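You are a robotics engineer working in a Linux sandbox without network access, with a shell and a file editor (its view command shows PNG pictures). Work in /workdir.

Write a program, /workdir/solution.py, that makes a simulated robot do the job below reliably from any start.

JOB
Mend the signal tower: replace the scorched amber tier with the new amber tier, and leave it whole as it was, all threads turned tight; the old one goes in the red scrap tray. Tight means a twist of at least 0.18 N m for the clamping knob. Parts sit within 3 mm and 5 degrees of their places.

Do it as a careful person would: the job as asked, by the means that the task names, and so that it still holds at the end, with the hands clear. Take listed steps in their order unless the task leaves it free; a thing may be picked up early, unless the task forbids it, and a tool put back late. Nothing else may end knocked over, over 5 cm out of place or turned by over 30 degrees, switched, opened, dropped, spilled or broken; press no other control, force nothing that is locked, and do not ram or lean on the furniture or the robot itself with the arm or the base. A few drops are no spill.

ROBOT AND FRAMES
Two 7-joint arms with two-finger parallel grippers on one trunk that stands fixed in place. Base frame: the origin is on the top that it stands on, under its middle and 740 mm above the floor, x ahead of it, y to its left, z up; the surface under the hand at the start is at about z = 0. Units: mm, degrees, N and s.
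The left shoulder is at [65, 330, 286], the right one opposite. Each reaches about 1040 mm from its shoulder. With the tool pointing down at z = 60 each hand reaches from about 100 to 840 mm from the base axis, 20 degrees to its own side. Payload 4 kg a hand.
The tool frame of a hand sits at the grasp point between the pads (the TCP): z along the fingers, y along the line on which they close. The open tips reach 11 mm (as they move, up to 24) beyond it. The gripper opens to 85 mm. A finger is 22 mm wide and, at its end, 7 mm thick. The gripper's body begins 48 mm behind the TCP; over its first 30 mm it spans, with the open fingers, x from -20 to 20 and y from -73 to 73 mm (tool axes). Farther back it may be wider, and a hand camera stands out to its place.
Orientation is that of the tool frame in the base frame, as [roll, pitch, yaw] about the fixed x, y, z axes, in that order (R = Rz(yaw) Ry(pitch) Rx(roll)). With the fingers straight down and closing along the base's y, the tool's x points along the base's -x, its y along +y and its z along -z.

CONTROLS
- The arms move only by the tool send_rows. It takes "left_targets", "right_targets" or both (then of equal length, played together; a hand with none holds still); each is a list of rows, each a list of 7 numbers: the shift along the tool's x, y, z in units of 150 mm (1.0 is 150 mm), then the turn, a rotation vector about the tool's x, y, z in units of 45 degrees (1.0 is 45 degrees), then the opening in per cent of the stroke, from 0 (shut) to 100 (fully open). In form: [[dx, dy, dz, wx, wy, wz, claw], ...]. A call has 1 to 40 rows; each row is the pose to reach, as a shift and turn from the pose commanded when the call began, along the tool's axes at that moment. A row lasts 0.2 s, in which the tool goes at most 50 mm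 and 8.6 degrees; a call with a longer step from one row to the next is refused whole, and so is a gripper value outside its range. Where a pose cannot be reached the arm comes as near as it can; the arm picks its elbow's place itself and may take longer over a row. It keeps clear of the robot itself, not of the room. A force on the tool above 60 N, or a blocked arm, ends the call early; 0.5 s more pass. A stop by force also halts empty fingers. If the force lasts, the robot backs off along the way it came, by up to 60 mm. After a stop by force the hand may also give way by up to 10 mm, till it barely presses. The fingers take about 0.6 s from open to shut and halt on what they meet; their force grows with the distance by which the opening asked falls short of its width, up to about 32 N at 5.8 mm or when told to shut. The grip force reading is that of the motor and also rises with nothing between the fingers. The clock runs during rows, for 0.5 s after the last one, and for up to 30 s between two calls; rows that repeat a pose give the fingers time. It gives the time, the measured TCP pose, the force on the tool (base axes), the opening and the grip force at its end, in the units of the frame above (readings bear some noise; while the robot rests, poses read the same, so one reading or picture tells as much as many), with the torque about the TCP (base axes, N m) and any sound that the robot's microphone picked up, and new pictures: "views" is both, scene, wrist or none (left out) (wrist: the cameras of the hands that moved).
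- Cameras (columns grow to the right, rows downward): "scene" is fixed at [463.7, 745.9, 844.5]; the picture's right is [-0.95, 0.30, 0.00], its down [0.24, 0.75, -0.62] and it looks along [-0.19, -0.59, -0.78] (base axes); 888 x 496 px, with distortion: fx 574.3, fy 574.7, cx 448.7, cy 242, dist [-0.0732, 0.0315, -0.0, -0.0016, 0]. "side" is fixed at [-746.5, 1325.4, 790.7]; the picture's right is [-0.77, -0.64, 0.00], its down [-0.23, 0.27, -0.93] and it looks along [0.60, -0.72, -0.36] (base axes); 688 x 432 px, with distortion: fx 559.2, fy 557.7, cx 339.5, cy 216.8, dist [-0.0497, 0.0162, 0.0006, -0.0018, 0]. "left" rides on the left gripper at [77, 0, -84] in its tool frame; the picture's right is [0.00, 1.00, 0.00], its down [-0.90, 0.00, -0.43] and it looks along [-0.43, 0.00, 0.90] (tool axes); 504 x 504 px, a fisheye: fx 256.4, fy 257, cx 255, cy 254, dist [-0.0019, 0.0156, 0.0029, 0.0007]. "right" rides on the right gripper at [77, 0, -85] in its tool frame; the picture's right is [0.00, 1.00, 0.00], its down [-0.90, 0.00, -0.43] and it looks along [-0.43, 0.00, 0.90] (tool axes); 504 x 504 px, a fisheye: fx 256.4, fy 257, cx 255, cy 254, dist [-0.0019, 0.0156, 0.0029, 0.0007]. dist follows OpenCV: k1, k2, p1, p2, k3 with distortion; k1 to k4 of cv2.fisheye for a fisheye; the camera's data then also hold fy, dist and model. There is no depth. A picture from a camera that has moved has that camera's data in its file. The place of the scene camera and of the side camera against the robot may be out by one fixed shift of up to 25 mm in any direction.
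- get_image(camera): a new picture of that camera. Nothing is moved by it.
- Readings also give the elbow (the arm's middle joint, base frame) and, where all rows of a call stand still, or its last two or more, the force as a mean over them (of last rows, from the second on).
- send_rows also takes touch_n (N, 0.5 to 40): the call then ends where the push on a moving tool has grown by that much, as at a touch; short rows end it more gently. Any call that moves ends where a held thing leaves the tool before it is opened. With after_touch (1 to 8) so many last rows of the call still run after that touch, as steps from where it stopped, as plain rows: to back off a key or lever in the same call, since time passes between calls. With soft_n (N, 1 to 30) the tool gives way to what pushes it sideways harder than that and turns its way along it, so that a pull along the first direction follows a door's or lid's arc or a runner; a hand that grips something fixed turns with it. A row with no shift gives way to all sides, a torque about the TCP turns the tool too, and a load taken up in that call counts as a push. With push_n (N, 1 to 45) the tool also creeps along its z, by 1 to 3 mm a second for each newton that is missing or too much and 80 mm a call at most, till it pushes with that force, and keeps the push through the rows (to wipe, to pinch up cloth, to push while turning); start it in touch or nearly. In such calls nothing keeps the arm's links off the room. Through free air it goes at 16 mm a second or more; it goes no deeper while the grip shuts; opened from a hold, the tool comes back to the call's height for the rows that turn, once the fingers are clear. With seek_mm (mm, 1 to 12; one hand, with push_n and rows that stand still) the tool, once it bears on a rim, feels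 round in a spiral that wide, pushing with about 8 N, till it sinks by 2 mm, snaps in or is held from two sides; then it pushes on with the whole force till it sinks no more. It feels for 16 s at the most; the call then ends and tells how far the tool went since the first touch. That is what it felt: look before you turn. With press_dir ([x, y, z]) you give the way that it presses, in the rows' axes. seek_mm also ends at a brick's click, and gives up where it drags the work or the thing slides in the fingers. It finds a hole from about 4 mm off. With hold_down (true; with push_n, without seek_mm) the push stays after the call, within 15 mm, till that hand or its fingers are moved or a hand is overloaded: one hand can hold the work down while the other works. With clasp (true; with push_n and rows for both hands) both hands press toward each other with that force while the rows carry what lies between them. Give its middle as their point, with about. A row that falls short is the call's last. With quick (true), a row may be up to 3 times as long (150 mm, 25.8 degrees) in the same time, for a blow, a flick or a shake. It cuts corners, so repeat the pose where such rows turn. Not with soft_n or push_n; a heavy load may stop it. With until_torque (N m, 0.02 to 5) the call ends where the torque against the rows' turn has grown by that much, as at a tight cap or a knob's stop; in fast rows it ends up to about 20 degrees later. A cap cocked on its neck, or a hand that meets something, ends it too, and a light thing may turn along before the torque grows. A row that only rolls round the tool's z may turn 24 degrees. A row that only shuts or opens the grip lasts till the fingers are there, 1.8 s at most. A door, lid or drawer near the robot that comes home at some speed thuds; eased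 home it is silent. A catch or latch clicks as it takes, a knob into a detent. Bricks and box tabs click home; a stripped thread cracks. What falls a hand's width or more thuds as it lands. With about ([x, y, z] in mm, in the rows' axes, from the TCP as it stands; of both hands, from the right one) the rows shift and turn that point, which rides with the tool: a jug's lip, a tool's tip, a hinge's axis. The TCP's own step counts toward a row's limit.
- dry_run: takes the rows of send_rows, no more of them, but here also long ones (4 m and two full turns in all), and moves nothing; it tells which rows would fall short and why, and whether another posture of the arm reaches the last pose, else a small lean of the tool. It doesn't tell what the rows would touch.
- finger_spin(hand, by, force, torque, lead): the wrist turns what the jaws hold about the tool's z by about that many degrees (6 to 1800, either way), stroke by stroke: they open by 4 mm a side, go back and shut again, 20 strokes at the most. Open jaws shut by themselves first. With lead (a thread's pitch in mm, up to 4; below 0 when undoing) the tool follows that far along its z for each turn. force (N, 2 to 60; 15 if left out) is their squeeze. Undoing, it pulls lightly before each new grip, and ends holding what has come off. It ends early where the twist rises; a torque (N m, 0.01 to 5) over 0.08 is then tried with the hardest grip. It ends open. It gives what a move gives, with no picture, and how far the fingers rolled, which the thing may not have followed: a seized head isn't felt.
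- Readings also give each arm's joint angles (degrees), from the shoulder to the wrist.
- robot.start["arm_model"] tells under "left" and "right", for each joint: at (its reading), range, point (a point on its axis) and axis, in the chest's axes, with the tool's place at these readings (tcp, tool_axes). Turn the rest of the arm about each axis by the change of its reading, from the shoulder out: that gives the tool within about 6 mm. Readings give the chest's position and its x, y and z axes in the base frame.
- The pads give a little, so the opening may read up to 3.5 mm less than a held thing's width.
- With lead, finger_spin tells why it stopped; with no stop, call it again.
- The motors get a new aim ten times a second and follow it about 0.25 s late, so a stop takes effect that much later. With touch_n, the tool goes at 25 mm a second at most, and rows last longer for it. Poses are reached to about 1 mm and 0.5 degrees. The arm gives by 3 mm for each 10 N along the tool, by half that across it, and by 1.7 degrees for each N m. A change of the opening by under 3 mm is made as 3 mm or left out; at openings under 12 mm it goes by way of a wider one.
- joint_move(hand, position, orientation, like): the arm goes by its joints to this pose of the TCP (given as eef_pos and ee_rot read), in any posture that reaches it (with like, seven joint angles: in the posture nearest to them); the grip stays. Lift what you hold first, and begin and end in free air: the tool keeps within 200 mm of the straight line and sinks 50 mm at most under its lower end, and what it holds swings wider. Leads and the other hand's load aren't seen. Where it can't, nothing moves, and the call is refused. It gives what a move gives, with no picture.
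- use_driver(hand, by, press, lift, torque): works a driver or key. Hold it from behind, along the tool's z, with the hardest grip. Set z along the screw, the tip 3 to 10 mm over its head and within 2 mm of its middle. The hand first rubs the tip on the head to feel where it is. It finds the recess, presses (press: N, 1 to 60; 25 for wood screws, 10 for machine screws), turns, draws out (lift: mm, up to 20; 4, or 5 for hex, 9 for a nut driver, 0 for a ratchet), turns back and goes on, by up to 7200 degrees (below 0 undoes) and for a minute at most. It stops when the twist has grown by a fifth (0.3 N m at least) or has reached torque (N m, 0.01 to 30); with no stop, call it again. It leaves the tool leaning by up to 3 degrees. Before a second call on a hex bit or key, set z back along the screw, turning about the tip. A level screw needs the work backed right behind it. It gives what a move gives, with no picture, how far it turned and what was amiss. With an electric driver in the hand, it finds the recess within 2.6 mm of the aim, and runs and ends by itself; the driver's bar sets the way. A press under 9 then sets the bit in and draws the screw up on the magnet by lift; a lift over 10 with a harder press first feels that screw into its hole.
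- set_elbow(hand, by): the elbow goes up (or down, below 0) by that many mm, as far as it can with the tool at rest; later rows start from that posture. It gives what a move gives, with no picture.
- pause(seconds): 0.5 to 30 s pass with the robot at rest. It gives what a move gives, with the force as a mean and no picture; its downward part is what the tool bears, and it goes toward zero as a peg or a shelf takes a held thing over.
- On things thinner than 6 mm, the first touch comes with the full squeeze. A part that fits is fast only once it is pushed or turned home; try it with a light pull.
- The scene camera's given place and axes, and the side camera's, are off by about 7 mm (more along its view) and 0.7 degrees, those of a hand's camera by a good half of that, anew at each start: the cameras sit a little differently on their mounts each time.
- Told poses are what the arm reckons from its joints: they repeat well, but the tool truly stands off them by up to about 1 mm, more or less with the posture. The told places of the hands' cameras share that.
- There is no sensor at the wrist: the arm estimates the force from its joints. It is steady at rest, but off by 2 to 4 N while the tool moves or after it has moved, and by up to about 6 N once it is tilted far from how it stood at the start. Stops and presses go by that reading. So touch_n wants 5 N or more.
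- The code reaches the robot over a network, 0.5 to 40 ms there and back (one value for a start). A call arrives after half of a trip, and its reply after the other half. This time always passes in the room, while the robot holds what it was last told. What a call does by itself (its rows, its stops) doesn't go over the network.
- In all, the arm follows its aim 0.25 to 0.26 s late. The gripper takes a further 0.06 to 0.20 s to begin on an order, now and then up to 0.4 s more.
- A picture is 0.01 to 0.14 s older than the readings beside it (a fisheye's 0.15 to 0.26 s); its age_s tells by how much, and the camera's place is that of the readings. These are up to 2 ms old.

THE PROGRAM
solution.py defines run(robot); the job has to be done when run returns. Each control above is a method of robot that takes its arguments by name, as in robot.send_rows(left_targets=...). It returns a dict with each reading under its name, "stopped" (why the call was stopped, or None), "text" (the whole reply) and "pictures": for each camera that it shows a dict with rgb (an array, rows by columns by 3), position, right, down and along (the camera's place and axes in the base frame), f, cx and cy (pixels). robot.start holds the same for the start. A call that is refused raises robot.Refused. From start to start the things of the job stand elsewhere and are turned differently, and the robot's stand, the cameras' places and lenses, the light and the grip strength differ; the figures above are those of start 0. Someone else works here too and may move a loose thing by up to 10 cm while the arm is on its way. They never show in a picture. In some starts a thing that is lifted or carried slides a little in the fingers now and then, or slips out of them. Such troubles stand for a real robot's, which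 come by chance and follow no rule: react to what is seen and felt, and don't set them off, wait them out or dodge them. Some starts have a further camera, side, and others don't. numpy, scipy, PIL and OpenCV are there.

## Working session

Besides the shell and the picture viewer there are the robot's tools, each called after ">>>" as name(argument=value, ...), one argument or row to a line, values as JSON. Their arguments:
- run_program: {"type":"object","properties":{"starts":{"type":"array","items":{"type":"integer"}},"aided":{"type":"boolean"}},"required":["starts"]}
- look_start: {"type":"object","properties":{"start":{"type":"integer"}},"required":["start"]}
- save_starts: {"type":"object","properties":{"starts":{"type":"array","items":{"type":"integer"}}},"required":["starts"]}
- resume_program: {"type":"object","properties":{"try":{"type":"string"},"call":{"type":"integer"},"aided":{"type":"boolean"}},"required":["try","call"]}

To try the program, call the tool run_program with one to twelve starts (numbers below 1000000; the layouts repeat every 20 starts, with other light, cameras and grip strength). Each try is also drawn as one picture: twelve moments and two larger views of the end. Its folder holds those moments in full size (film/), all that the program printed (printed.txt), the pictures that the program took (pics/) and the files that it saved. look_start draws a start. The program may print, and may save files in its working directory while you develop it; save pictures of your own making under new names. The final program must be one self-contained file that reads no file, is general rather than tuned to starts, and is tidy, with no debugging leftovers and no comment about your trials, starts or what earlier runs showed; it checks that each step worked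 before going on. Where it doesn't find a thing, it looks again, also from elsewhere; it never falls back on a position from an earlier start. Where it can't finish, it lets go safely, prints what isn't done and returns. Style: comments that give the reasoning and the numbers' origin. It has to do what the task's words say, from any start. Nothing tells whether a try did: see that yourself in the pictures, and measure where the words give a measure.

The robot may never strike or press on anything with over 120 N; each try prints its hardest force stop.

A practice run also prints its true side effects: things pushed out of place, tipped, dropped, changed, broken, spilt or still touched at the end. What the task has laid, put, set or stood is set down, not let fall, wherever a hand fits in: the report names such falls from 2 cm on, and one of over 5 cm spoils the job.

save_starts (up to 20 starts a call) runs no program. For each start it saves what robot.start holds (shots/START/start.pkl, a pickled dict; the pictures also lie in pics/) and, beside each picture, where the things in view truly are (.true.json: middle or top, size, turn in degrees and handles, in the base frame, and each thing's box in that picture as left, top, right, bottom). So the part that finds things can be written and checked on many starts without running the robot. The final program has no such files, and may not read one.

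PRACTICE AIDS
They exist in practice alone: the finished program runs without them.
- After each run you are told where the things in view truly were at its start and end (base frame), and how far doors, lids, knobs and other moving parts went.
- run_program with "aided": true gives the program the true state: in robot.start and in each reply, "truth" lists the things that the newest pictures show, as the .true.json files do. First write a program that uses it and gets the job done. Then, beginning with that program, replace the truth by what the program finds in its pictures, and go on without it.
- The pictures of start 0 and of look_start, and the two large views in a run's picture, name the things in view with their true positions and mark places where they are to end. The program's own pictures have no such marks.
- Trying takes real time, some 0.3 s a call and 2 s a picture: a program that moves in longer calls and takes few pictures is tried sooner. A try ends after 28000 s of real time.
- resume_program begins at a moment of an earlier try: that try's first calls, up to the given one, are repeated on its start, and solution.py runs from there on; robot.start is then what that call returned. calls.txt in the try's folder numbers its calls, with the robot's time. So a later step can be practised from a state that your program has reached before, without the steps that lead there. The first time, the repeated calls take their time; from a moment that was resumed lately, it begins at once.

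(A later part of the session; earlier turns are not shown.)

>>> run_program(
  starts=[40000,40001,40002,40003,40004,40005,40006,40007,40008,40009,40010,40011],
)

```text
start 40000: the program ran to its end; ended at 708 s after 279 calls; force stops 0; side effects: none; picture: runs/027_start40000/film.png
truly, at the start (base frame, mm): green tier middle [365.0, 230.0, 54.0], turned -90.0 degrees; amber tier middle [216.0, 42.0, 18.0], turned 136.0 degrees; red tier middle [365.0, 230.0, 126.0], turned -90.0 degrees; buzzer middle [365.0, 230.0, 152.0], turned -90.0 degrees; clamping knob middle [365.0, 230.0, 172.0], turned -90.0 degrees; scorched amber tier middle [365.0, 230.0, 90.0], turned -90.0 degrees; red scrap tray top [365.0, 420.0, 4.0], turned -90.0 degrees; scrap tray middle [365.0, 420.0, 15.0], turned -90.0 degrees; red tape gun middle [304.0, 754.0, 29.0], turned 10.0 degrees; tower leaflet middle [588.0, 188.0, 133.0], turned -80.0 degrees; red plug middle [308.0, -155.0, 6.0], turned 179.0 degrees; blue plug middle [232.0, -115.0, 6.0], turned 179.0 degrees
truly, at the end (base frame, mm): green tier middle [365.0, 230.0, 54.0], turned -90.0 degrees; amber tier middle [365.0, 230.0, 90.0], turned 135.0 degrees; red tier middle [366.0, 230.0, 126.0], turned -91.0 degrees; buzzer middle [365.0, 230.0, 152.0], turned -90.0 degrees; clamping knob middle [365.0, 230.0, 172.0], turned -31.0 degrees; scorched amber tier middle [364.0, 420.0, 22.0], turned -60.0 degrees; red scrap tray top [365.0, 420.0, 4.0], turned -90.0 degrees; tower leaflet middle [588.0, 188.0, 133.0], turned -80.0 degrees; scrap tray middle [365.0, 420.0, 15.0], turned -90.0 degrees
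The knob resists with 0.45 N m.
The tower is mended, and the scorched tier is in the tray.

start 40001: the program ran to its end; ended at 720 s after 286 calls; force stops 0; side effects: none; picture: runs/027_start40001/film.png
truly, at the start (base frame, mm): green tier middle [365.0, 230.0, 54.0], turned -90.0 degrees; amber tier middle [258.0, 121.0, 18.0], turned 45.0 degrees; red tier middle [365.0, 230.0, 126.0], turned -90.0 degrees; buzzer middle [365.0, 230.0, 152.0], turned -90.0 degrees; clamping knob middle [365.0, 230.0, 172.0], turned -90.0 degrees; scorched amber tier middle [365.0, 230.0, 90.0], turned -90.0 degrees; red scrap tray top [365.0, 420.0, 4.0], turned -90.0 degrees; scrap tray middle [365.0, 420.0, 15.0], turned -90.0 degrees
truly, at the end (base frame, mm): green tier middle [365.0, 230.0, 54.0], turned -90.0 degrees; amber tier middle [365.0, 230.0, 90.0], turned 46.0 degrees; red tier middle [364.0, 231.0, 126.0], turned -96.0 degrees; buzzer middle [365.0, 229.0, 152.0], turned -97.0 degrees; clamping knob middle [365.0, 230.0, 172.0], turned -20.0 degrees; scorched amber tier middle [365.0, 420.0, 22.0], turned -60.0 degrees; red scrap tray top [365.0, 420.0, 4.0], turned -90.0 degrees; tower leaflet middle [613.0, 257.0, 133.0], turned -82.0 degrees; scrap tray middle [365.0, 420.0, 15.0], turned -90.0 degrees
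The knob resists with 0.46 N m.
The tower is mended, and the scorched tier is in the tray.

start 40002: the program ran to its end; ended at 751 s after 301 calls; force stops 0; side effects: none; picture: runs/027_start40002/film.png
truly, at the start (base frame, mm): green tier middle [365.0, 180.0, 54.0], turned -90.0 degrees; amber tier middle [253.0, 61.0, 18.0], turned 160.0 degrees; red tier middle [365.0, 180.0, 126.0], turned -90.0 degrees; buzzer middle [365.0, 180.0, 152.0], turned -90.0 degrees; clamping knob middle [365.0, 180.0, 172.0], turned -90.0 degrees; scorched amber tier middle [365.0, 180.0, 90.0], turned -90.0 degrees; red scrap tray top [365.0, 370.0, 4.0], turned -90.0 degrees; tower leaflet middle [617.0, 283.0, 133.0], turned -101.0 degrees; scrap tray middle [365.0, 370.0, 15.0], turned -90.0 degrees; red plug middle [308.0, -205.0, 6.0], turned 179.0 degrees
truly, at the end (base frame, mm): green tier middle [365.0, 180.0, 54.0], turned -90.0 degrees; amber tier middle [365.0, 181.0, 90.0], turned 38.0 degrees; red tier middle [366.0, 180.0, 126.0], turned -89.0 degrees; buzzer middle [365.0, 180.0, 152.0], turned -89.0 degrees; clamping knob middle [365.0, 180.0, 172.0], turned -19.0 degrees; scorched amber tier middle [366.0, 369.0, 22.0], turned -60.0 degrees; red scrap tray top [365.0, 370.0, 4.0], turned -90.0 degrees; tower leaflet middle [617.0, 283.0, 133.0], turned -101.0 degrees; scrap tray middle [365.0, 370.0, 15.0], turned -90.0 degrees
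new amber tier: it is not between the fingers
The knob resists with 0.63 N m.
The tower is mended, and the scorched tier is in the tray.

start 40003: the program ran to its end; ended at 706 s after 274 calls; force stops 0; side effects: none; picture: runs/027_start40003/film.png
truly, at the start (base frame, mm): green tier middle [365.0, 280.0, 54.0], turned -90.0 degrees; amber tier middle [410.0, 139.0, 18.0], turned -81.0 degrees; red tier middle [365.0, 280.0, 126.0], turned -90.0 degrees; buzzer middle [365.0, 280.0, 152.0], turned -90.0 degrees; clamping knob middle [365.0, 280.0, 172.0], turned -90.0 degrees; scorched amber tier middle [365.0, 280.0, 90.0], turned -90.0 degrees; red scrap tray top [365.0, 470.0, 4.0], turned -90.0 degrees; scrap tray middle [365.0, 470.0, 15.0], turned -90.0 degrees; red plug middle [308.0, -105.0, 6.0], turned 180.0 degrees; blue plug middle [232.0, -65.0, 6.0], turned 180.0 degrees
truly, at the end (base frame, mm): green tier middle [364.0, 280.0, 54.0], turned -90.0 degrees; amber tier middle [365.0, 281.0, 90.0], turned -80.0 degrees; red tier middle [365.0, 280.0, 126.0], turned -80.0 degrees; buzzer middle [364.0, 280.0, 152.0], turned -90.0 degrees; clamping knob middle [365.0, 280.0, 172.0], turned -23.0 degrees; scorched amber tier middle [365.0, 470.0, 22.0], turned -59.0 degrees; red scrap tray top [365.0, 470.0, 4.0], turned -90.0 degrees; scrap tray middle [365.0, 470.0, 15.0], turned -90.0 degrees; tower leaflet middle [667.0, 308.0, 133.0], turned -92.0 degrees
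The knob resists with 0.36 N m.
The tower is mended, and the scorched tier is in the tray.

start 40004: the program ran to its end; ended at 709 s after 274 calls; force stops 0; side effects: none; picture: runs/027_start40004/film.png
truly, at the start (base frame, mm): green tier middle [365.0, 180.0, 54.0], turned -90.0 degrees; amber tier middle [296.0, 18.0, 18.0], turned -119.0 degrees; red tier middle [365.0, 180.0, 126.0], turned -90.0 degrees; buzzer middle [365.0, 180.0, 152.0], turned -90.0 degrees; clamping knob middle [365.0, 180.0, 172.0], turned -90.0 degrees; scorched amber tier middle [365.0, 180.0, 90.0], turned -90.0 degrees; red scrap tray top [365.0, 370.0, 4.0], turned -90.0 degrees; tower leaflet middle [571.0, 283.0, 133.0], turned -90.0 degrees; scrap tray middle [365.0, 370.0, 15.0], turned -90.0 degrees; red tape gun middle [304.0, 704.0, 29.0], turned 10.0 degrees
truly, at the end (base frame, mm): green tier middle [365.0, 180.0, 54.0], turned -90.0 degrees; amber tier middle [366.0, 180.0, 90.0], turned -119.0 degrees; red tier middle [365.0, 180.0, 126.0], turned -90.0 degrees; buzzer middle [366.0, 180.0, 152.0], turned -90.0 degrees; clamping knob middle [365.0, 180.0, 172.0], turned -20.0 degrees; scorched amber tier middle [365.0, 372.0, 22.0], turned -60.0 degrees; red scrap tray top [365.0, 370.0, 4.0], turned -90.0 degrees; tower leaflet middle [571.0, 283.0, 133.0], turned -90.0 degrees; scrap tray middle [365.0, 370.0, 15.0], turned -90.0 degrees
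The knob resists with 0.49 N m.
The tower is mended, and the scorched tier is in the tray.

start 40005: the program ran to its end; ended at 725 s after 283 calls; force stops 0; side effects: none; picture: runs/027_start40005/film.png
truly, at the start (base frame, mm): green tier middle [365.0, 180.0, 54.0], turned -90.0 degrees; amber tier middle [248.0, 31.0, 18.0], turned -2.0 degrees; red tier middle [365.0, 180.0, 126.0], turned -90.0 degrees; buzzer middle [365.0, 180.0, 152.0], turned -90.0 degrees; clamping knob middle [365.0, 180.0, 172.0], turned -90.0 degrees; scorched amber tier middle [365.0, 180.0, 90.0], turned -90.0 degrees; red scrap tray top [365.0, 370.0, 4.0], turned -90.0 degrees; tower leaflet middle [611.0, 142.0, 133.0], turned -91.0 degrees; blue plug middle [232.0, -165.0, 6.0], turned 179.0 degrees; red plug middle [308.0, -205.0, 6.0], turned 179.0 degrees; scrap tray middle [365.0, 370.0, 15.0], turned -90.0 degrees
truly, at the end (base frame, mm): green tier middle [365.0, 180.0, 54.0], turned -90.0 degrees; amber tier middle [364.0, 180.0, 90.0], turned -3.0 degrees; red tier middle [365.0, 180.0, 126.0], turned -90.0 degrees; buzzer middle [366.0, 180.0, 152.0], turned -90.0 degrees; clamping knob middle [365.0, 180.0, 172.0], turned 159.0 degrees; scorched amber tier middle [365.0, 369.0, 22.0], turned -60.0 degrees; red scrap tray top [365.0, 370.0, 4.0], turned -90.0 degrees; tower leaflet middle [611.0, 142.0, 133.0], turned -91.0 degrees; scrap tray middle [365.0, 370.0, 15.0], turned -90.0 degrees
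The knob resists with 0.46 N m.
The tower is mended, and the scorched tier is in the tray.

start 40006: the program ran to its end; ended at 709 s after 280 calls; force stops 0; side effects: none; picture: runs/027_start40006/film.png
truly, at the start (base frame, mm): green tier middle [365.0, 180.0, 54.0], turned -90.0 degrees; amber tier middle [447.0, 211.0, 18.0], turned -139.0 degrees; red tier middle [365.0, 180.0, 126.0], turned -90.0 degrees; buzzer middle [365.0, 180.0, 152.0], turned -90.0 degrees; clamping knob middle [365.0, 180.0, 172.0], turned -90.0 degrees; scorched amber tier middle [365.0, 180.0, 90.0], turned -90.0 degrees; red scrap tray top [365.0, 370.0, 4.0], turned -90.0 degrees; tower leaflet middle [623.0, 192.0, 133.0], turned -86.0 degrees; scrap tray middle [365.0, 370.0, 15.0], turned -90.0 degrees; red tape gun middle [304.0, 704.0, 29.0], turned 10.0 degrees; red plug middle [308.0, -205.0, 6.0], turned 180.0 degrees
truly, at the end (base frame, mm): green tier middle [365.0, 180.0, 54.0], turned -90.0 degrees; amber tier middle [365.0, 180.0, 90.0], turned -167.0 degrees; red tier middle [366.0, 180.0, 126.0], turned -90.0 degrees; buzzer middle [366.0, 180.0, 152.0], turned -91.0 degrees; clamping knob middle [365.0, 180.0, 172.0], turned -18.0 degrees; scorched amber tier middle [365.0, 370.0, 22.0], turned -60.0 degrees; red scrap tray top [365.0, 370.0, 4.0], turned -90.0 degrees; tower leaflet middle [623.0, 192.0, 133.0], turned -86.0 degrees; scrap tray middle [365.0, 370.0, 15.0], turned -90.0 degrees
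The knob resists with 0.47 N m.
The tower is mended, and the scorched tier is in the tray.

start 40007: the program ran to its end; ended at 719 s after 278 calls; force stops 0; side effects: none; picture: runs/027_start40007/film.png
truly, at the start (base frame, mm): green tier middle [365.0, 180.0, 54.0], turned -90.0 degrees; amber tier middle [328.0, 88.0, 18.0], turned -167.0 degrees; red tier middle [365.0, 180.0, 126.0], turned -90.0 degrees; buzzer middle [365.0, 180.0, 152.0], turned -90.0 degrees; clamping knob middle [365.0, 180.0, 172.0], turned -90.0 degrees; scorched amber tier middle [365.0, 180.0, 90.0], turned -90.0 degrees; red scrap tray top [365.0, 370.0, 4.0], turned -90.0 degrees
truly, at the end (base frame, mm): green tier middle [365.0, 180.0, 54.0], turned -90.0 degrees; amber tier middle [365.0, 181.0, 90.0], turned -147.0 degrees; red tier middle [365.0, 181.0, 126.0], turned -90.0 degrees; buzzer middle [366.0, 180.0, 152.0], turned -90.0 degrees; clamping knob middle [365.0, 180.0, 172.0], turned -20.0 degrees; scorched amber tier middle [364.0, 370.0, 22.0], turned -61.0 degrees; red scrap tray top [365.0, 370.0, 4.0], turned -90.0 degrees; scrap tray middle [365.0, 370.0, 15.0], turned -90.0 degrees; tower leaflet middle [653.0, 232.0, 133.0], turned -98.0 degrees
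The knob resists with 0.57 N m.
The tower is mended, and the scorched tier is in the tray.

start 40008: the program ran to its end; ended at 719 s after 278 calls; force stops 0; side effects: none; picture: runs/027_start40008/film.png
truly, at the start (base frame, mm): green tier middle [365.0, 280.0, 54.0], turned -90.0 degrees; amber tier middle [386.0, 124.0, 18.0], turned 69.0 degrees; red tier middle [365.0, 280.0, 126.0], turned -90.0 degrees; buzzer middle [365.0, 280.0, 152.0], turned -90.0 degrees; clamping knob middle [365.0, 280.0, 172.0], turned -90.0 degrees; scorched amber tier middle [365.0, 280.0, 90.0], turned -90.0 degrees; red scrap tray top [365.0, 470.0, 4.0], turned -90.0 degrees
truly, at the end (base frame, mm): green tier middle [365.0, 280.0, 54.0], turned -90.0 degrees; amber tier middle [365.0, 280.0, 90.0], turned 79.0 degrees; red tier middle [365.0, 281.0, 126.0], turned -90.0 degrees; buzzer middle [365.0, 279.0, 152.0], turned -90.0 degrees; clamping knob middle [365.0, 280.0, 172.0], turned -25.0 degrees; scorched amber tier middle [365.0, 470.0, 22.0], turned -60.0 degrees; red scrap tray top [365.0, 470.0, 4.0], turned -90.0 degrees; tower leaflet middle [603.0, 192.0, 133.0], turned -102.0 degrees; scrap tray middle [365.0, 470.0, 15.0], turned -90.0 degrees
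The knob resists with 0.39 N m.
The tower is mended, and the scorched tier is in the tray.

start 40009: the program ran to its end; ended at 717 s after 290 calls; force stops 0; side effects: none; picture: runs/027_start40009/film.png
truly, at the start (base frame, mm): green tier middle [365.0, 180.0, 54.0], turned -90.0 degrees; amber tier middle [365.0, -19.0, 18.0], turned -144.0 degrees; red tier middle [365.0, 180.0, 126.0], turned -90.0 degrees; buzzer middle [365.0, 180.0, 152.0], turned -90.0 degrees; clamping knob middle [365.0, 180.0, 172.0], turned -90.0 degrees; scorched amber tier middle [365.0, 180.0, 90.0], turned -90.0 degrees; red scrap tray top [365.0, 370.0, 4.0], turned -90.0 degrees; tower leaflet middle [602.0, 189.0, 133.0], turned -90.0 degrees; scrap tray middle [365.0, 370.0, 15.0], turned -90.0 degrees
truly, at the end (base frame, mm): green tier middle [365.0, 180.0, 54.0], turned -90.0 degrees; amber tier middle [365.0, 180.0, 90.0], turned -144.0 degrees; red tier middle [365.0, 180.0, 126.0], turned -90.0 degrees; buzzer middle [365.0, 180.0, 152.0], turned -90.0 degrees; clamping knob middle [365.0, 180.0, 172.0], turned -19.0 degrees; scorched amber tier middle [364.0, 370.0, 22.0], turned -60.0 degrees; red scrap tray top [365.0, 370.0, 4.0], turned -90.0 degrees; tower leaflet middle [602.0, 189.0, 133.0], turned -90.0 degrees; scrap tray middle [365.0, 370.0, 15.0], turned -90.0 degrees
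clamping knob: it is no longer where it was
The knob resists with 0.51 N m.
The tower is mended, and the scorched tier is in the tray.

start 40010: the program ran to its end; ended at 724 s after 290 calls; force stops 0; side effects: none; picture: runs/027_start40010/film.png
truly, at the start (base frame, mm): green tier middle [365.0, 180.0, 54.0], turned -90.0 degrees; amber tier middle [210.0, 34.0, 18.0], turned -38.0 degrees; red tier middle [365.0, 180.0, 126.0], turned -90.0 degrees; buzzer middle [365.0, 180.0, 152.0], turned -90.0 degrees; clamping knob middle [365.0, 180.0, 172.0], turned -90.0 degrees; scorched amber tier middle [365.0, 180.0, 90.0], turned -90.0 degrees; red scrap tray top [365.0, 370.0, 4.0], turned -90.0 degrees; tower leaflet middle [549.0, 58.0, 133.0], turned -89.0 degrees; red plug middle [308.0, -205.0, 6.0], turned 179.0 degrees; blue plug middle [232.0, -165.0, 6.0], turned 179.0 degrees; black plug middle [346.0, -275.0, 6.0], turned 179.0 degrees
truly, at the end (base frame, mm): green tier middle [365.0, 180.0, 54.0], turned -90.0 degrees; amber tier middle [364.0, 180.0, 90.0], turned -39.0 degrees; red tier middle [365.0, 181.0, 126.0], turned -90.0 degrees; buzzer middle [364.0, 180.0, 152.0], turned -90.0 degrees; clamping knob middle [365.0, 180.0, 172.0], turned -33.0 degrees; scorched amber tier middle [365.0, 370.0, 22.0], turned -59.0 degrees; red scrap tray top [365.0, 370.0, 4.0], turned -90.0 degrees; tower leaflet middle [549.0, 58.0, 133.0], turned -89.0 degrees; scrap tray middle [365.0, 370.0, 15.0], turned -90.0 degrees
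clamping knob: it is no longer where it was
The knob resists with 0.64 N m.
The tower is mended, and the scorched tier is in the tray.

start 40011: the program ran to its end; ended at 713 s after 279 calls; force stops 0; side effects: none; picture: runs/027_start40011/film.png
truly, at the start (base frame, mm): green tier middle [365.0, 180.0, 54.0], turned -90.0 degrees; amber tier middle [404.0, 18.0, 18.0], turned 50.0 degrees; red tier middle [365.0, 180.0, 126.0], turned -90.0 degrees; buzzer middle [365.0, 180.0, 152.0], turned -90.0 degrees; clamping knob middle [365.0, 180.0, 172.0], turned -90.0 degrees; scorched amber tier middle [365.0, 180.0, 90.0], turned -90.0 degrees; red scrap tray top [365.0, 370.0, 4.0], turned -90.0 degrees; scrap tray middle [365.0, 370.0, 15.0], turned -90.0 degrees
truly, at the end (base frame, mm): green tier middle [365.0, 180.0, 54.0], turned -90.0 degrees; amber tier middle [365.0, 180.0, 90.0], turned 50.0 degrees; red tier middle [365.0, 180.0, 126.0], turned -90.0 degrees; buzzer middle [365.0, 180.0, 152.0], turned -90.0 degrees; clamping knob middle [365.0, 180.0, 172.0], turned -25.0 degrees; scorched amber tier middle [365.0, 369.0, 22.0], turned -60.0 degrees; red scrap tray top [365.0, 370.0, 4.0], turned -90.0 degrees; tower leaflet middle [611.0, 220.0, 133.0], turned -81.0 degrees; scrap tray middle [365.0, 370.0, 15.0], turned -90.0 degrees
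The knob resists with 0.39 N m.
The tower is mended, and the scorched tier is in the tray.
```

```bash
cd /workdir; cp sol.py sol_v3.py; ls runs/027_start40002 runs/027_start40002/pics | tr '\n' ' ' | cut -c1-1500; echo; sed -n 160,205p runs/027_start40002/calls.txt | tr '\n' ';'
```

```text
runs/027_start40002: calls.txt film film.png pics printed.txt solution.py  runs/027_start40002/pics: 000_left.json 000_left.png 000_right.json 000_right.png 000_scene.json 000_scene.png 000_side.json 000_side.png 008_left.json 008_left.png 013_left.json 013_left.png 017_left.json 017_left.png 020_left.json 020_left.png 024_left.json 024_left.png 028_left.json 028_left.png 031_left.json 031_left.png 035_left.json 035_left.png 041_left.json 041_left.png 056_left.json 056_left.png 059_left.json 059_left.png 068_left.json 068_left.png 071_left.json 071_left.png 076_left.json 076_left.png 086_left.json 086_left.png 089_left.json 089_left.png 098_left.json 098_left.png 101_left.json 101_left.png 106_left.json 106_left.png 116_left.json 116_left.png 119_left.json 119_left.png 128_left.json 128_left.png 131_left.json 131_left.png 136_left.json 136_left.png 144_left.json 144_left.png 149_left.json 149_left.png 152_left.json 152_left.png 160_left.json 160_left.png 165_left.json 165_left.png 170_left.json 170_left.png 173_left.json 173_left.png 183_left.json 183_left.png 187_left.json 187_left.png 190_left.json 190_left.png 197_left.json 197_left.png 201_left.json 201_left.png 211_left.json 211_left.png 214_left.json 214_left.png 222_left.json 222_left.png 226_left.json 226_left.png 231_left.json 231_left.png 234_left.json 234_left.png 242_left.json 242_left.png 245_left.json 245_left.png 252_left.json 252_left.png 256_left.json 256_left.png 261_left.json 261_left.png 265_left.json 265_

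160 403.4 s send_rows;161 404.1 s send_rows;162 404.9 s set_elbow;163 405.1 s dry_run;164 406.3 s send_rows;165 407.3 s pause;166 407.3 s get_image;167 410.3 s send_rows;168 411.3 s pause;169 411.3 s get_image;170 418.7 s send_rows;171 419.8 s pause;172 419.8 s get_image;173 421.8 s dry_run;174 423.0 s send_rows;175 426.0 s send_rows;176 427.7 s send_rows;177 429.4 s send_rows;178 430.4 s pause;179 430.4 s get_image;180 433.4 s send_rows;181 434.4 s pause;182 434.4 s get_image;183 435.9 s send_rows;184 437.6 s send_rows;185 439.7 s send_rows;186 441.4 s set_elbow;187 443.1 s send_rows;188 448.1 s send_rows;189 450.4 s send_rows;190 452.1 s send_rows;191 453.1 s pause;192 453.1 s get_image;193 453.9 s send_rows;194 454.9 s pause;195 454.9 s get_image;196 460.2 s send_rows;197 461.2 s send_rows;198 462.9 s send_rows;199 464.5 s set_elbow;200 465.7 s send_rows;201 466.7 s pause;202 466.7 s get_image;203 467.2 s dry_run;204 468.9 s send_rows;205 470.0 s pause;
```

View /workdir/runs/027_start40002/film.png

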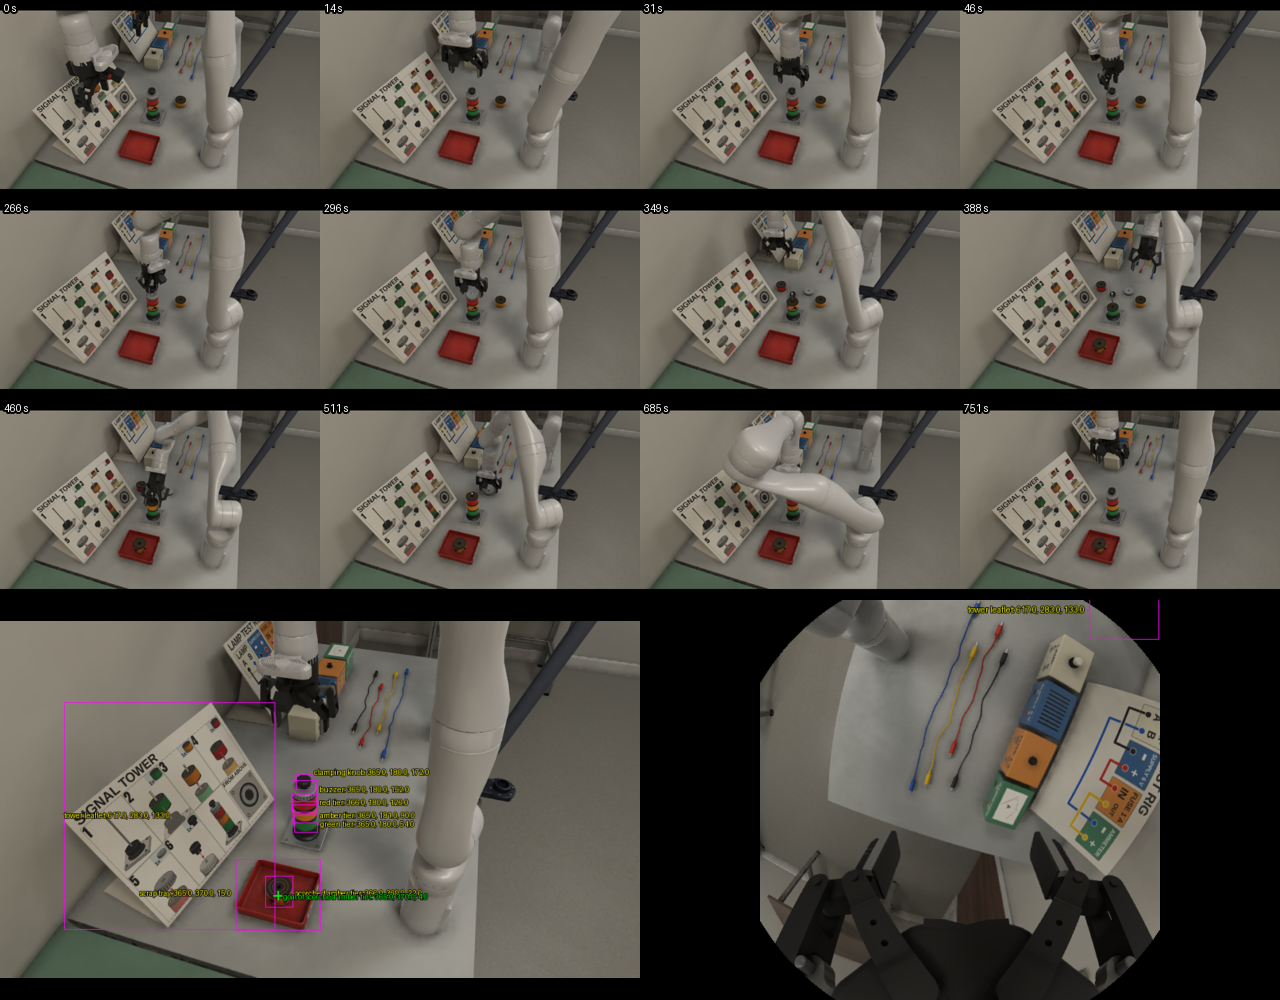

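>>> run_program(
  starts=[40012,40013,40014,40015,40016,40017,40018,40019,51232,62453,73674,84895],
)

```text
start 40012: the program ran to its end; ended at 701 s after 290 calls; force stops 0; side effects: none; picture: runs/028_start40012/film.png
truly, at the start (base frame, mm): green tier middle [365.0, 380.0, 54.0], turned -90.0 degrees; amber tier middle [277.0, 355.0, 18.0], turned 18.0 degrees; red tier middle [365.0, 380.0, 126.0], turned -90.0 degrees; buzzer middle [365.0, 380.0, 152.0], turned -90.0 degrees; clamping knob middle [365.0, 380.0, 172.0], turned -90.0 degrees; scorched amber tier middle [365.0, 380.0, 90.0], turned -90.0 degrees; red scrap tray top [365.0, 570.0, 4.0], turned -90.0 degrees; scrap tray middle [365.0, 570.0, 15.0], turned -90.0 degrees; red plug middle [308.0, -5.0, 6.0], turned 180.0 degrees; blue plug middle [232.0, 35.0, 6.0], turned 180.0 degrees; black plug middle [346.0, -75.0, 6.0], turned 180.0 degrees; tower leaflet middle [635.0, 482.0, 133.0], turned -95.0 degrees; yellow plug middle [270.0, -90.0, 6.0], turned 180.0 degrees
truly, at the end (base frame, mm): green tier middle [365.0, 380.0, 54.0], turned -90.0 degrees; amber tier middle [365.0, 379.0, 90.0], turned 12.0 degrees; red tier middle [365.0, 380.0, 126.0], turned -90.0 degrees; buzzer middle [365.0, 380.0, 152.0], turned -90.0 degrees; clamping knob middle [365.0, 380.0, 172.0], turned 149.0 degrees; scorched amber tier middle [365.0, 570.0, 22.0], turned -54.0 degrees; red scrap tray top [365.0, 570.0, 4.0], turned -90.0 degrees; tower leaflet middle [635.0, 482.0, 133.0], turned -95.0 degrees; scrap tray middle [365.0, 570.0, 15.0], turned -90.0 degrees
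The knob resists with 0.36 N m.
The tower is mended, and the scorched tier is in the tray.

start 40013: the program ran to its end; ended at 719 s after 278 calls; force stops 0; side effects: none; picture: runs/028_start40013/film.png
truly, at the start (base frame, mm): green tier middle [365.0, 180.0, 54.0], turned -90.0 degrees; amber tier middle [293.0, 86.0, 18.0], turned -33.0 degrees; red tier middle [365.0, 180.0, 126.0], turned -90.0 degrees; buzzer middle [365.0, 180.0, 152.0], turned -90.0 degrees; clamping knob middle [365.0, 180.0, 172.0], turned -90.0 degrees; scorched amber tier middle [365.0, 180.0, 90.0], turned -90.0 degrees; red scrap tray top [365.0, 370.0, 4.0], turned -90.0 degrees; scrap tray middle [365.0, 370.0, 15.0], turned -90.0 degrees; tower leaflet middle [650.0, 73.0, 133.0], turned -99.0 degrees; red tape gun middle [304.0, 704.0, 29.0], turned 10.0 degrees
truly, at the end (base frame, mm): green tier middle [365.0, 180.0, 54.0], turned -90.0 degrees; amber tier middle [365.0, 180.0, 90.0], turned -23.0 degrees; red tier middle [365.0, 180.0, 126.0], turned -90.0 degrees; buzzer middle [366.0, 180.0, 152.0], turned -90.0 degrees; clamping knob middle [365.0, 180.0, 172.0], turned -37.0 degrees; scorched amber tier middle [365.0, 370.0, 22.0], turned -60.0 degrees; red scrap tray top [365.0, 370.0, 4.0], turned -90.0 degrees; scrap tray middle [365.0, 370.0, 15.0], turned -90.0 degrees; tower leaflet middle [650.0, 73.0, 133.0], turned -99.0 degrees
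The knob resists with 0.63 N m.
The tower is mended, and the scorched tier is in the tray.

start 40014: the program ran to its end; ended at 735 s after 291 calls; force stops 0; side effects: none; picture: runs/028_start40014/film.png
truly, at the start (base frame, mm): green tier middle [365.0, 230.0, 54.0], turned -90.0 degrees; amber tier middle [420.0, 10.0, 18.0], turned 7.0 degrees; red tier middle [365.0, 230.0, 126.0], turned -90.0 degrees; buzzer middle [365.0, 230.0, 152.0], turned -90.0 degrees; clamping knob middle [365.0, 230.0, 172.0], turned -90.0 degrees; scorched amber tier middle [365.0, 230.0, 90.0], turned -90.0 degrees; red scrap tray top [365.0, 420.0, 4.0], turned -90.0 degrees; scrap tray middle [365.0, 420.0, 15.0], turned -90.0 degrees; tower leaflet middle [615.0, 300.0, 133.0], turned -81.0 degrees
truly, at the end (base frame, mm): green tier middle [365.0, 230.0, 54.0], turned -90.0 degrees; amber tier middle [365.0, 230.0, 90.0], turned 7.0 degrees; red tier middle [365.0, 231.0, 126.0], turned -90.0 degrees; buzzer middle [365.0, 230.0, 152.0], turned -90.0 degrees; clamping knob middle [365.0, 230.0, 172.0], turned -34.0 degrees; scorched amber tier middle [364.0, 421.0, 22.0], turned -60.0 degrees; red scrap tray top [365.0, 420.0, 4.0], turned -90.0 degrees; tower leaflet middle [615.0, 300.0, 133.0], turned -81.0 degrees; scrap tray middle [365.0, 420.0, 15.0], turned -90.0 degrees
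clamping knob: it is no longer where it was
The knob resists with 0.36 N m.
The tower is mended, and the scorched tier is in the tray.

start 40015: the program ran to its end; ended at 705 s after 278 calls; force stops 0; side effects: none; picture: runs/028_start40015/film.png
truly, at the start (base frame, mm): green tier middle [365.0, 180.0, 54.0], turned -90.0 degrees; amber tier middle [331.0, 42.0, 18.0], turned 154.0 degrees; red tier middle [365.0, 180.0, 126.0], turned -90.0 degrees; buzzer middle [365.0, 180.0, 152.0], turned -90.0 degrees; clamping knob middle [365.0, 180.0, 172.0], turned -90.0 degrees; scorched amber tier middle [365.0, 180.0, 90.0], turned -90.0 degrees; red scrap tray top [365.0, 370.0, 4.0], turned -90.0 degrees; scrap tray middle [365.0, 370.0, 15.0], turned -90.0 degrees; tower leaflet middle [592.0, 287.0, 133.0], turned -81.0 degrees; red tape gun middle [304.0, 704.0, 29.0], turned 10.0 degrees
truly, at the end (base frame, mm): green tier middle [364.0, 180.0, 54.0], turned -90.0 degrees; amber tier middle [365.0, 181.0, 90.0], turned 135.0 degrees; red tier middle [366.0, 180.0, 126.0], turned -90.0 degrees; buzzer middle [366.0, 180.0, 152.0], turned -90.0 degrees; clamping knob middle [365.0, 180.0, 172.0], turned -21.0 degrees; scorched amber tier middle [366.0, 371.0, 22.0], turned -59.0 degrees; red scrap tray top [365.0, 370.0, 4.0], turned -90.0 degrees; tower leaflet middle [592.0, 287.0, 133.0], turned -81.0 degrees; scrap tray middle [365.0, 370.0, 15.0], turned -90.0 degrees
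The knob resists with 0.29 N m.
The tower is mended, and the scorched tier is in the tray.

start 40016: the program ran to its end; ended at 729 s after 282 calls; force stops 0; side effects: none; picture: runs/028_start40016/film.png
truly, at the start (base frame, mm): green tier middle [365.0, 230.0, 54.0], turned -90.0 degrees; amber tier middle [324.0, 121.0, 18.0], turned -46.0 degrees; red tier middle [365.0, 230.0, 126.0], turned -90.0 degrees; buzzer middle [365.0, 230.0, 152.0], turned -90.0 degrees; clamping knob middle [365.0, 230.0, 172.0], turned -90.0 degrees; scorched amber tier middle [365.0, 230.0, 90.0], turned -90.0 degrees; red scrap tray top [365.0, 420.0, 4.0], turned -90.0 degrees; red tape gun middle [304.0, 754.0, 29.0], turned 10.0 degrees; tower leaflet middle [606.0, 233.0, 133.0], turned -83.0 degrees; red plug middle [308.0, -155.0, 6.0], turned 180.0 degrees; blue plug middle [232.0, -115.0, 6.0], turned 180.0 degrees; scrap tray middle [365.0, 420.0, 15.0], turned -90.0 degrees; black plug middle [346.0, -225.0, 6.0], turned 180.0 degrees
truly, at the end (base frame, mm): green tier middle [365.0, 230.0, 54.0], turned -90.0 degrees; amber tier middle [365.0, 231.0, 90.0], turned -26.0 degrees; red tier middle [365.0, 230.0, 126.0], turned -84.0 degrees; buzzer middle [364.0, 230.0, 152.0], turned -90.0 degrees; clamping knob middle [365.0, 230.0, 172.0], turned 142.0 degrees; scorched amber tier middle [366.0, 420.0, 22.0], turned -60.0 degrees; red scrap tray top [365.0, 420.0, 4.0], turned -90.0 degrees; tower leaflet middle [606.0, 233.0, 133.0], turned -83.0 degrees; scrap tray middle [365.0, 420.0, 15.0], turned -90.0 degrees
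red tier: it is not between the fingers
The knob resists with 0.30 N m.
The tower is mended, and the scorched tier is in the tray.

start 40017: the program ran to its end; ended at 699 s after 280 calls; force stops 0; side effects: none; picture: runs/028_start40017/film.png
truly, at the start (base frame, mm): green tier middle [365.0, 280.0, 54.0], turned -90.0 degrees; amber tier middle [260.0, 351.0, 18.0], turned 161.0 degrees; red tier middle [365.0, 280.0, 126.0], turned -90.0 degrees; buzzer middle [365.0, 280.0, 152.0], turned -90.0 degrees; clamping knob middle [365.0, 280.0, 172.0], turned -90.0 degrees; scorched amber tier middle [365.0, 280.0, 90.0], turned -90.0 degrees; red scrap tray top [365.0, 470.0, 4.0], turned -90.0 degrees; scrap tray middle [365.0, 470.0, 15.0], turned -90.0 degrees; red plug middle [308.0, -105.0, 6.0], turned 180.0 degrees; blue plug middle [232.0, -65.0, 6.0], turned 180.0 degrees; black plug middle [346.0, -175.0, 6.0], turned 180.0 degrees; tower leaflet middle [644.0, 257.0, 133.0], turned -80.0 degrees; yellow plug middle [270.0, -190.0, 6.0], turned 180.0 degrees
truly, at the end (base frame, mm): green tier middle [365.0, 280.0, 54.0], turned -90.0 degrees; amber tier middle [365.0, 280.0, 90.0], turned 171.0 degrees; red tier middle [365.0, 280.0, 126.0], turned -95.0 degrees; buzzer middle [365.0, 279.0, 152.0], turned -89.0 degrees; clamping knob middle [365.0, 280.0, 172.0], turned 162.0 degrees; scorched amber tier middle [363.0, 470.0, 22.0], turned -60.0 degrees; red scrap tray top [365.0, 470.0, 4.0], turned -90.0 degrees; tower leaflet middle [644.0, 257.0, 133.0], turned -80.0 degrees; scrap tray middle [365.0, 470.0, 15.0], turned -90.0 degrees
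The knob resists with 0.35 N m.
The tower is mended, and the scorched tier is in the tray.

start 40018: the program ran to its end; ended at 755 s after 283 calls; force stops 0; side effects: none; picture: runs/028_start40018/film.png
truly, at the start (base frame, mm): green tier middle [365.0, 380.0, 54.0], turned -90.0 degrees; amber tier middle [225.0, 341.0, 18.0], turned -175.0 degrees; red tier middle [365.0, 380.0, 126.0], turned -90.0 degrees; buzzer middle [365.0, 380.0, 152.0], turned -90.0 degrees; clamping knob middle [365.0, 380.0, 172.0], turned -90.0 degrees; scorched amber tier middle [365.0, 380.0, 90.0], turned -90.0 degrees; red scrap tray top [365.0, 570.0, 4.0], turned -90.0 degrees; tower leaflet middle [564.0, 446.0, 133.0], turned -89.0 degrees; red plug middle [308.0, -5.0, 6.0], turned 179.0 degrees; scrap tray middle [365.0, 570.0, 15.0], turned -90.0 degrees; black plug middle [346.0, -75.0, 6.0], turned 179.0 degrees; blue plug middle [232.0, 35.0, 6.0], turned 179.0 degrees; yellow plug middle [270.0, -90.0, 6.0], turned 179.0 degrees
truly, at the end (base frame, mm): green tier middle [365.0, 380.0, 54.0], turned -91.0 degrees; amber tier middle [365.0, 380.0, 90.0], turned -175.0 degrees; red tier middle [366.0, 380.0, 126.0], turned -89.0 degrees; buzzer middle [365.0, 380.0, 152.0], turned -90.0 degrees; clamping knob middle [365.0, 380.0, 172.0], turned 154.0 degrees; scorched amber tier middle [364.0, 570.0, 22.0], turned -61.0 degrees; red scrap tray top [365.0, 570.0, 4.0], turned -90.0 degrees; tower leaflet middle [564.0, 446.0, 133.0], turned -89.0 degrees; scrap tray middle [365.0, 570.0, 15.0], turned -90.0 degrees
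The knob resists with 0.39 N m.
The tower is mended, and the scorched tier is in the tray.

start 40019: the program ran to its end; ended at 750 s after 309 calls; force stops 0; side effects: none; picture: runs/028_start40019/film.png
truly, at the start (base frame, mm): green tier middle [365.0, 180.0, 54.0], turned -90.0 degrees; amber tier middle [429.0, 255.0, 18.0], turned 83.0 degrees; red tier middle [365.0, 180.0, 126.0], turned -90.0 degrees; buzzer middle [365.0, 180.0, 152.0], turned -90.0 degrees; clamping knob middle [365.0, 180.0, 172.0], turned -90.0 degrees; scorched amber tier middle [365.0, 180.0, 90.0], turned -90.0 degrees; red scrap tray top [365.0, 370.0, 4.0], turned -90.0 degrees; red tape gun middle [304.0, 704.0, 29.0], turned 10.0 degrees; blue plug middle [232.0, -165.0, 6.0], turned 179.0 degrees; red plug middle [308.0, -205.0, 6.0], turned 179.0 degrees; scrap tray middle [365.0, 370.0, 15.0], turned -90.0 degrees; tower leaflet middle [630.0, 295.0, 133.0], turned -101.0 degrees
truly, at the end (base frame, mm): green tier middle [365.0, 180.0, 54.0], turned -90.0 degrees; amber tier middle [365.0, 180.0, 90.0], turned -66.0 degrees; red tier middle [365.0, 180.0, 126.0], turned -96.0 degrees; buzzer middle [365.0, 180.0, 152.0], turned -90.0 degrees; clamping knob middle [365.0, 180.0, 172.0], turned -20.0 degrees; scorched amber tier middle [365.0, 369.0, 22.0], turned -60.0 degrees; red scrap tray top [365.0, 370.0, 4.0], turned -90.0 degrees; scrap tray middle [365.0, 370.0, 15.0], turned -90.0 degrees; tower leaflet middle [630.0, 295.0, 133.0], turned -101.0 degrees
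new amber tier: it is not between the fingers
The knob resists with 0.41 N m.
The tower is mended, and the scorched tier is in the tray.

start 51232: the program ran to its end; ended at 717 s after 292 calls; force stops 0; side effects: none; picture: runs/028_start51232/film.png
truly, at the start (base frame, mm): green tier middle [365.0, 380.0, 54.0], turned -90.0 degrees; amber tier middle [277.0, 355.0, 18.0], turned 18.0 degrees; red tier middle [365.0, 380.0, 126.0], turned -90.0 degrees; buzzer middle [365.0, 380.0, 152.0], turned -90.0 degrees; clamping knob middle [365.0, 380.0, 172.0], turned -90.0 degrees; scorched amber tier middle [365.0, 380.0, 90.0], turned -90.0 degrees; red scrap tray top [365.0, 570.0, 4.0], turned -90.0 degrees; red plug middle [308.0, -5.0, 6.0], turned 179.0 degrees; black plug middle [346.0, -75.0, 6.0], turned 179.0 degrees; blue plug middle [232.0, 35.0, 6.0], turned 179.0 degrees; yellow plug middle [270.0, -90.0, 6.0], turned 179.0 degrees; scrap tray middle [365.0, 570.0, 15.0], turned -90.0 degrees
truly, at the end (base frame, mm): green tier middle [365.0, 380.0, 54.0], turned -90.0 degrees; amber tier middle [365.0, 381.0, 90.0], turned 9.0 degrees; red tier middle [366.0, 380.0, 126.0], turned -91.0 degrees; buzzer middle [365.0, 380.0, 152.0], turned -90.0 degrees; clamping knob middle [365.0, 380.0, 172.0], turned 152.0 degrees; scorched amber tier middle [364.0, 569.0, 22.0], turned -60.0 degrees; red scrap tray top [365.0, 570.0, 4.0], turned -90.0 degrees; scrap tray middle [365.0, 570.0, 15.0], turned -90.0 degrees; tower leaflet middle [635.0, 482.0, 133.0], turned -95.0 degrees
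The knob resists with 0.42 N m.
The tower is mended, and the scorched tier is in the tray.

start 62453: the program ran to its end; ended at 709 s after 279 calls; force stops 0; side effects: none; picture: runs/028_start62453/film.png
truly, at the start (base frame, mm): green tier middle [365.0, 180.0, 54.0], turned -90.0 degrees; amber tier middle [293.0, 86.0, 18.0], turned -33.0 degrees; red tier middle [365.0, 180.0, 126.0], turned -90.0 degrees; buzzer middle [365.0, 180.0, 152.0], turned -90.0 degrees; clamping knob middle [365.0, 180.0, 172.0], turned -90.0 degrees; scorched amber tier middle [365.0, 180.0, 90.0], turned -90.0 degrees; red scrap tray top [365.0, 370.0, 4.0], turned -90.0 degrees; red tape gun middle [304.0, 704.0, 29.0], turned 10.0 degrees; scrap tray middle [365.0, 370.0, 15.0], turned -90.0 degrees; tower leaflet middle [650.0, 73.0, 133.0], turned -99.0 degrees
truly, at the end (base frame, mm): green tier middle [365.0, 180.0, 54.0], turned -90.0 degrees; amber tier middle [366.0, 180.0, 90.0], turned -24.0 degrees; red tier middle [365.0, 180.0, 126.0], turned -90.0 degrees; buzzer middle [365.0, 179.0, 152.0], turned -90.0 degrees; clamping knob middle [365.0, 180.0, 172.0], turned -17.0 degrees; scorched amber tier middle [366.0, 370.0, 22.0], turned -60.0 degrees; red scrap tray top [365.0, 370.0, 4.0], turned -90.0 degrees; scrap tray middle [365.0, 370.0, 15.0], turned -90.0 degrees; tower leaflet middle [650.0, 73.0, 133.0], turned -99.0 degrees
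The knob resists with 0.48 N m.
The tower is mended, and the scorched tier is in the tray.

start 73674: the program ran to its end; ended at 725 s after 298 calls; force stops 0; side effects: none; picture: runs/028_start73674/film.png
truly, at the start (base frame, mm): green tier middle [365.0, 230.0, 54.0], turned -90.0 degrees; amber tier middle [420.0, 10.0, 18.0], turned 7.0 degrees; red tier middle [365.0, 230.0, 126.0], turned -90.0 degrees; buzzer middle [365.0, 230.0, 152.0], turned -90.0 degrees; clamping knob middle [365.0, 230.0, 172.0], turned -90.0 degrees; scorched amber tier middle [365.0, 230.0, 90.0], turned -90.0 degrees; red scrap tray top [365.0, 420.0, 4.0], turned -90.0 degrees; tower leaflet middle [615.0, 300.0, 133.0], turned -81.0 degrees; scrap tray middle [365.0, 420.0, 15.0], turned -90.0 degrees; red plug middle [308.0, -155.0, 6.0], turned 179.0 degrees; blue plug middle [232.0, -115.0, 6.0], turned 179.0 degrees
truly, at the end (base frame, mm): green tier middle [365.0, 230.0, 54.0], turned -90.0 degrees; amber tier middle [365.0, 231.0, 90.0], turned 10.0 degrees; red tier middle [365.0, 230.0, 126.0], turned -90.0 degrees; buzzer middle [365.0, 231.0, 152.0], turned -90.0 degrees; clamping knob middle [365.0, 230.0, 172.0], turned 2.0 degrees; scorched amber tier middle [365.0, 420.0, 22.0], turned -59.0 degrees; red scrap tray top [365.0, 420.0, 4.0], turned -90.0 degrees; tower leaflet middle [615.0, 300.0, 133.0], turned -81.0 degrees; scrap tray middle [365.0, 420.0, 15.0], turned -90.0 degrees
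clamping knob: it is no longer where it was
The knob resists with 0.58 N m.
The tower is mended, and the scorched tier is in the tray.

start 84895: the program ran to its end; ended at 714 s after 279 calls; force stops 0; side effects: none; picture: runs/028_start84895/film.png
truly, at the start (base frame, mm): green tier middle [365.0, 180.0, 54.0], turned -90.0 degrees; amber tier middle [331.0, 42.0, 18.0], turned 154.0 degrees; red tier middle [365.0, 180.0, 126.0], turned -90.0 degrees; buzzer middle [365.0, 180.0, 152.0], turned -90.0 degrees; clamping knob middle [365.0, 180.0, 172.0], turned -90.0 degrees; scorched amber tier middle [365.0, 180.0, 90.0], turned -90.0 degrees; red scrap tray top [365.0, 370.0, 4.0], turned -90.0 degrees; red plug middle [308.0, -205.0, 6.0], turned 179.0 degrees; blue plug middle [232.0, -165.0, 6.0], turned 179.0 degrees; black plug middle [346.0, -275.0, 6.0], turned 179.0 degrees; tower leaflet middle [592.0, 286.0, 133.0], turned -81.0 degrees
truly, at the end (base frame, mm): green tier middle [365.0, 180.0, 54.0], turned -90.0 degrees; amber tier middle [366.0, 180.0, 90.0], turned 135.0 degrees; red tier middle [366.0, 180.0, 126.0], turned -90.0 degrees; buzzer middle [365.0, 181.0, 152.0], turned -90.0 degrees; clamping knob middle [365.0, 180.0, 172.0], turned -20.0 degrees; scorched amber tier middle [364.0, 370.0, 22.0], turned -60.0 degrees; red scrap tray top [365.0, 370.0, 4.0], turned -90.0 degrees; tower leaflet middle [592.0, 286.0, 133.0], turned -81.0 degrees; scrap tray middle [365.0, 370.0, 15.0], turned -90.0 degrees
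The knob resists with 0.39 N m.
The tower is mended, and the scorched tier is in the tray.
```

```bash
cd /workdir; cat sol.py dev.py > solution.py && python3 -c "import solution"; rm -f log.txt
```

```text
(no output)
```

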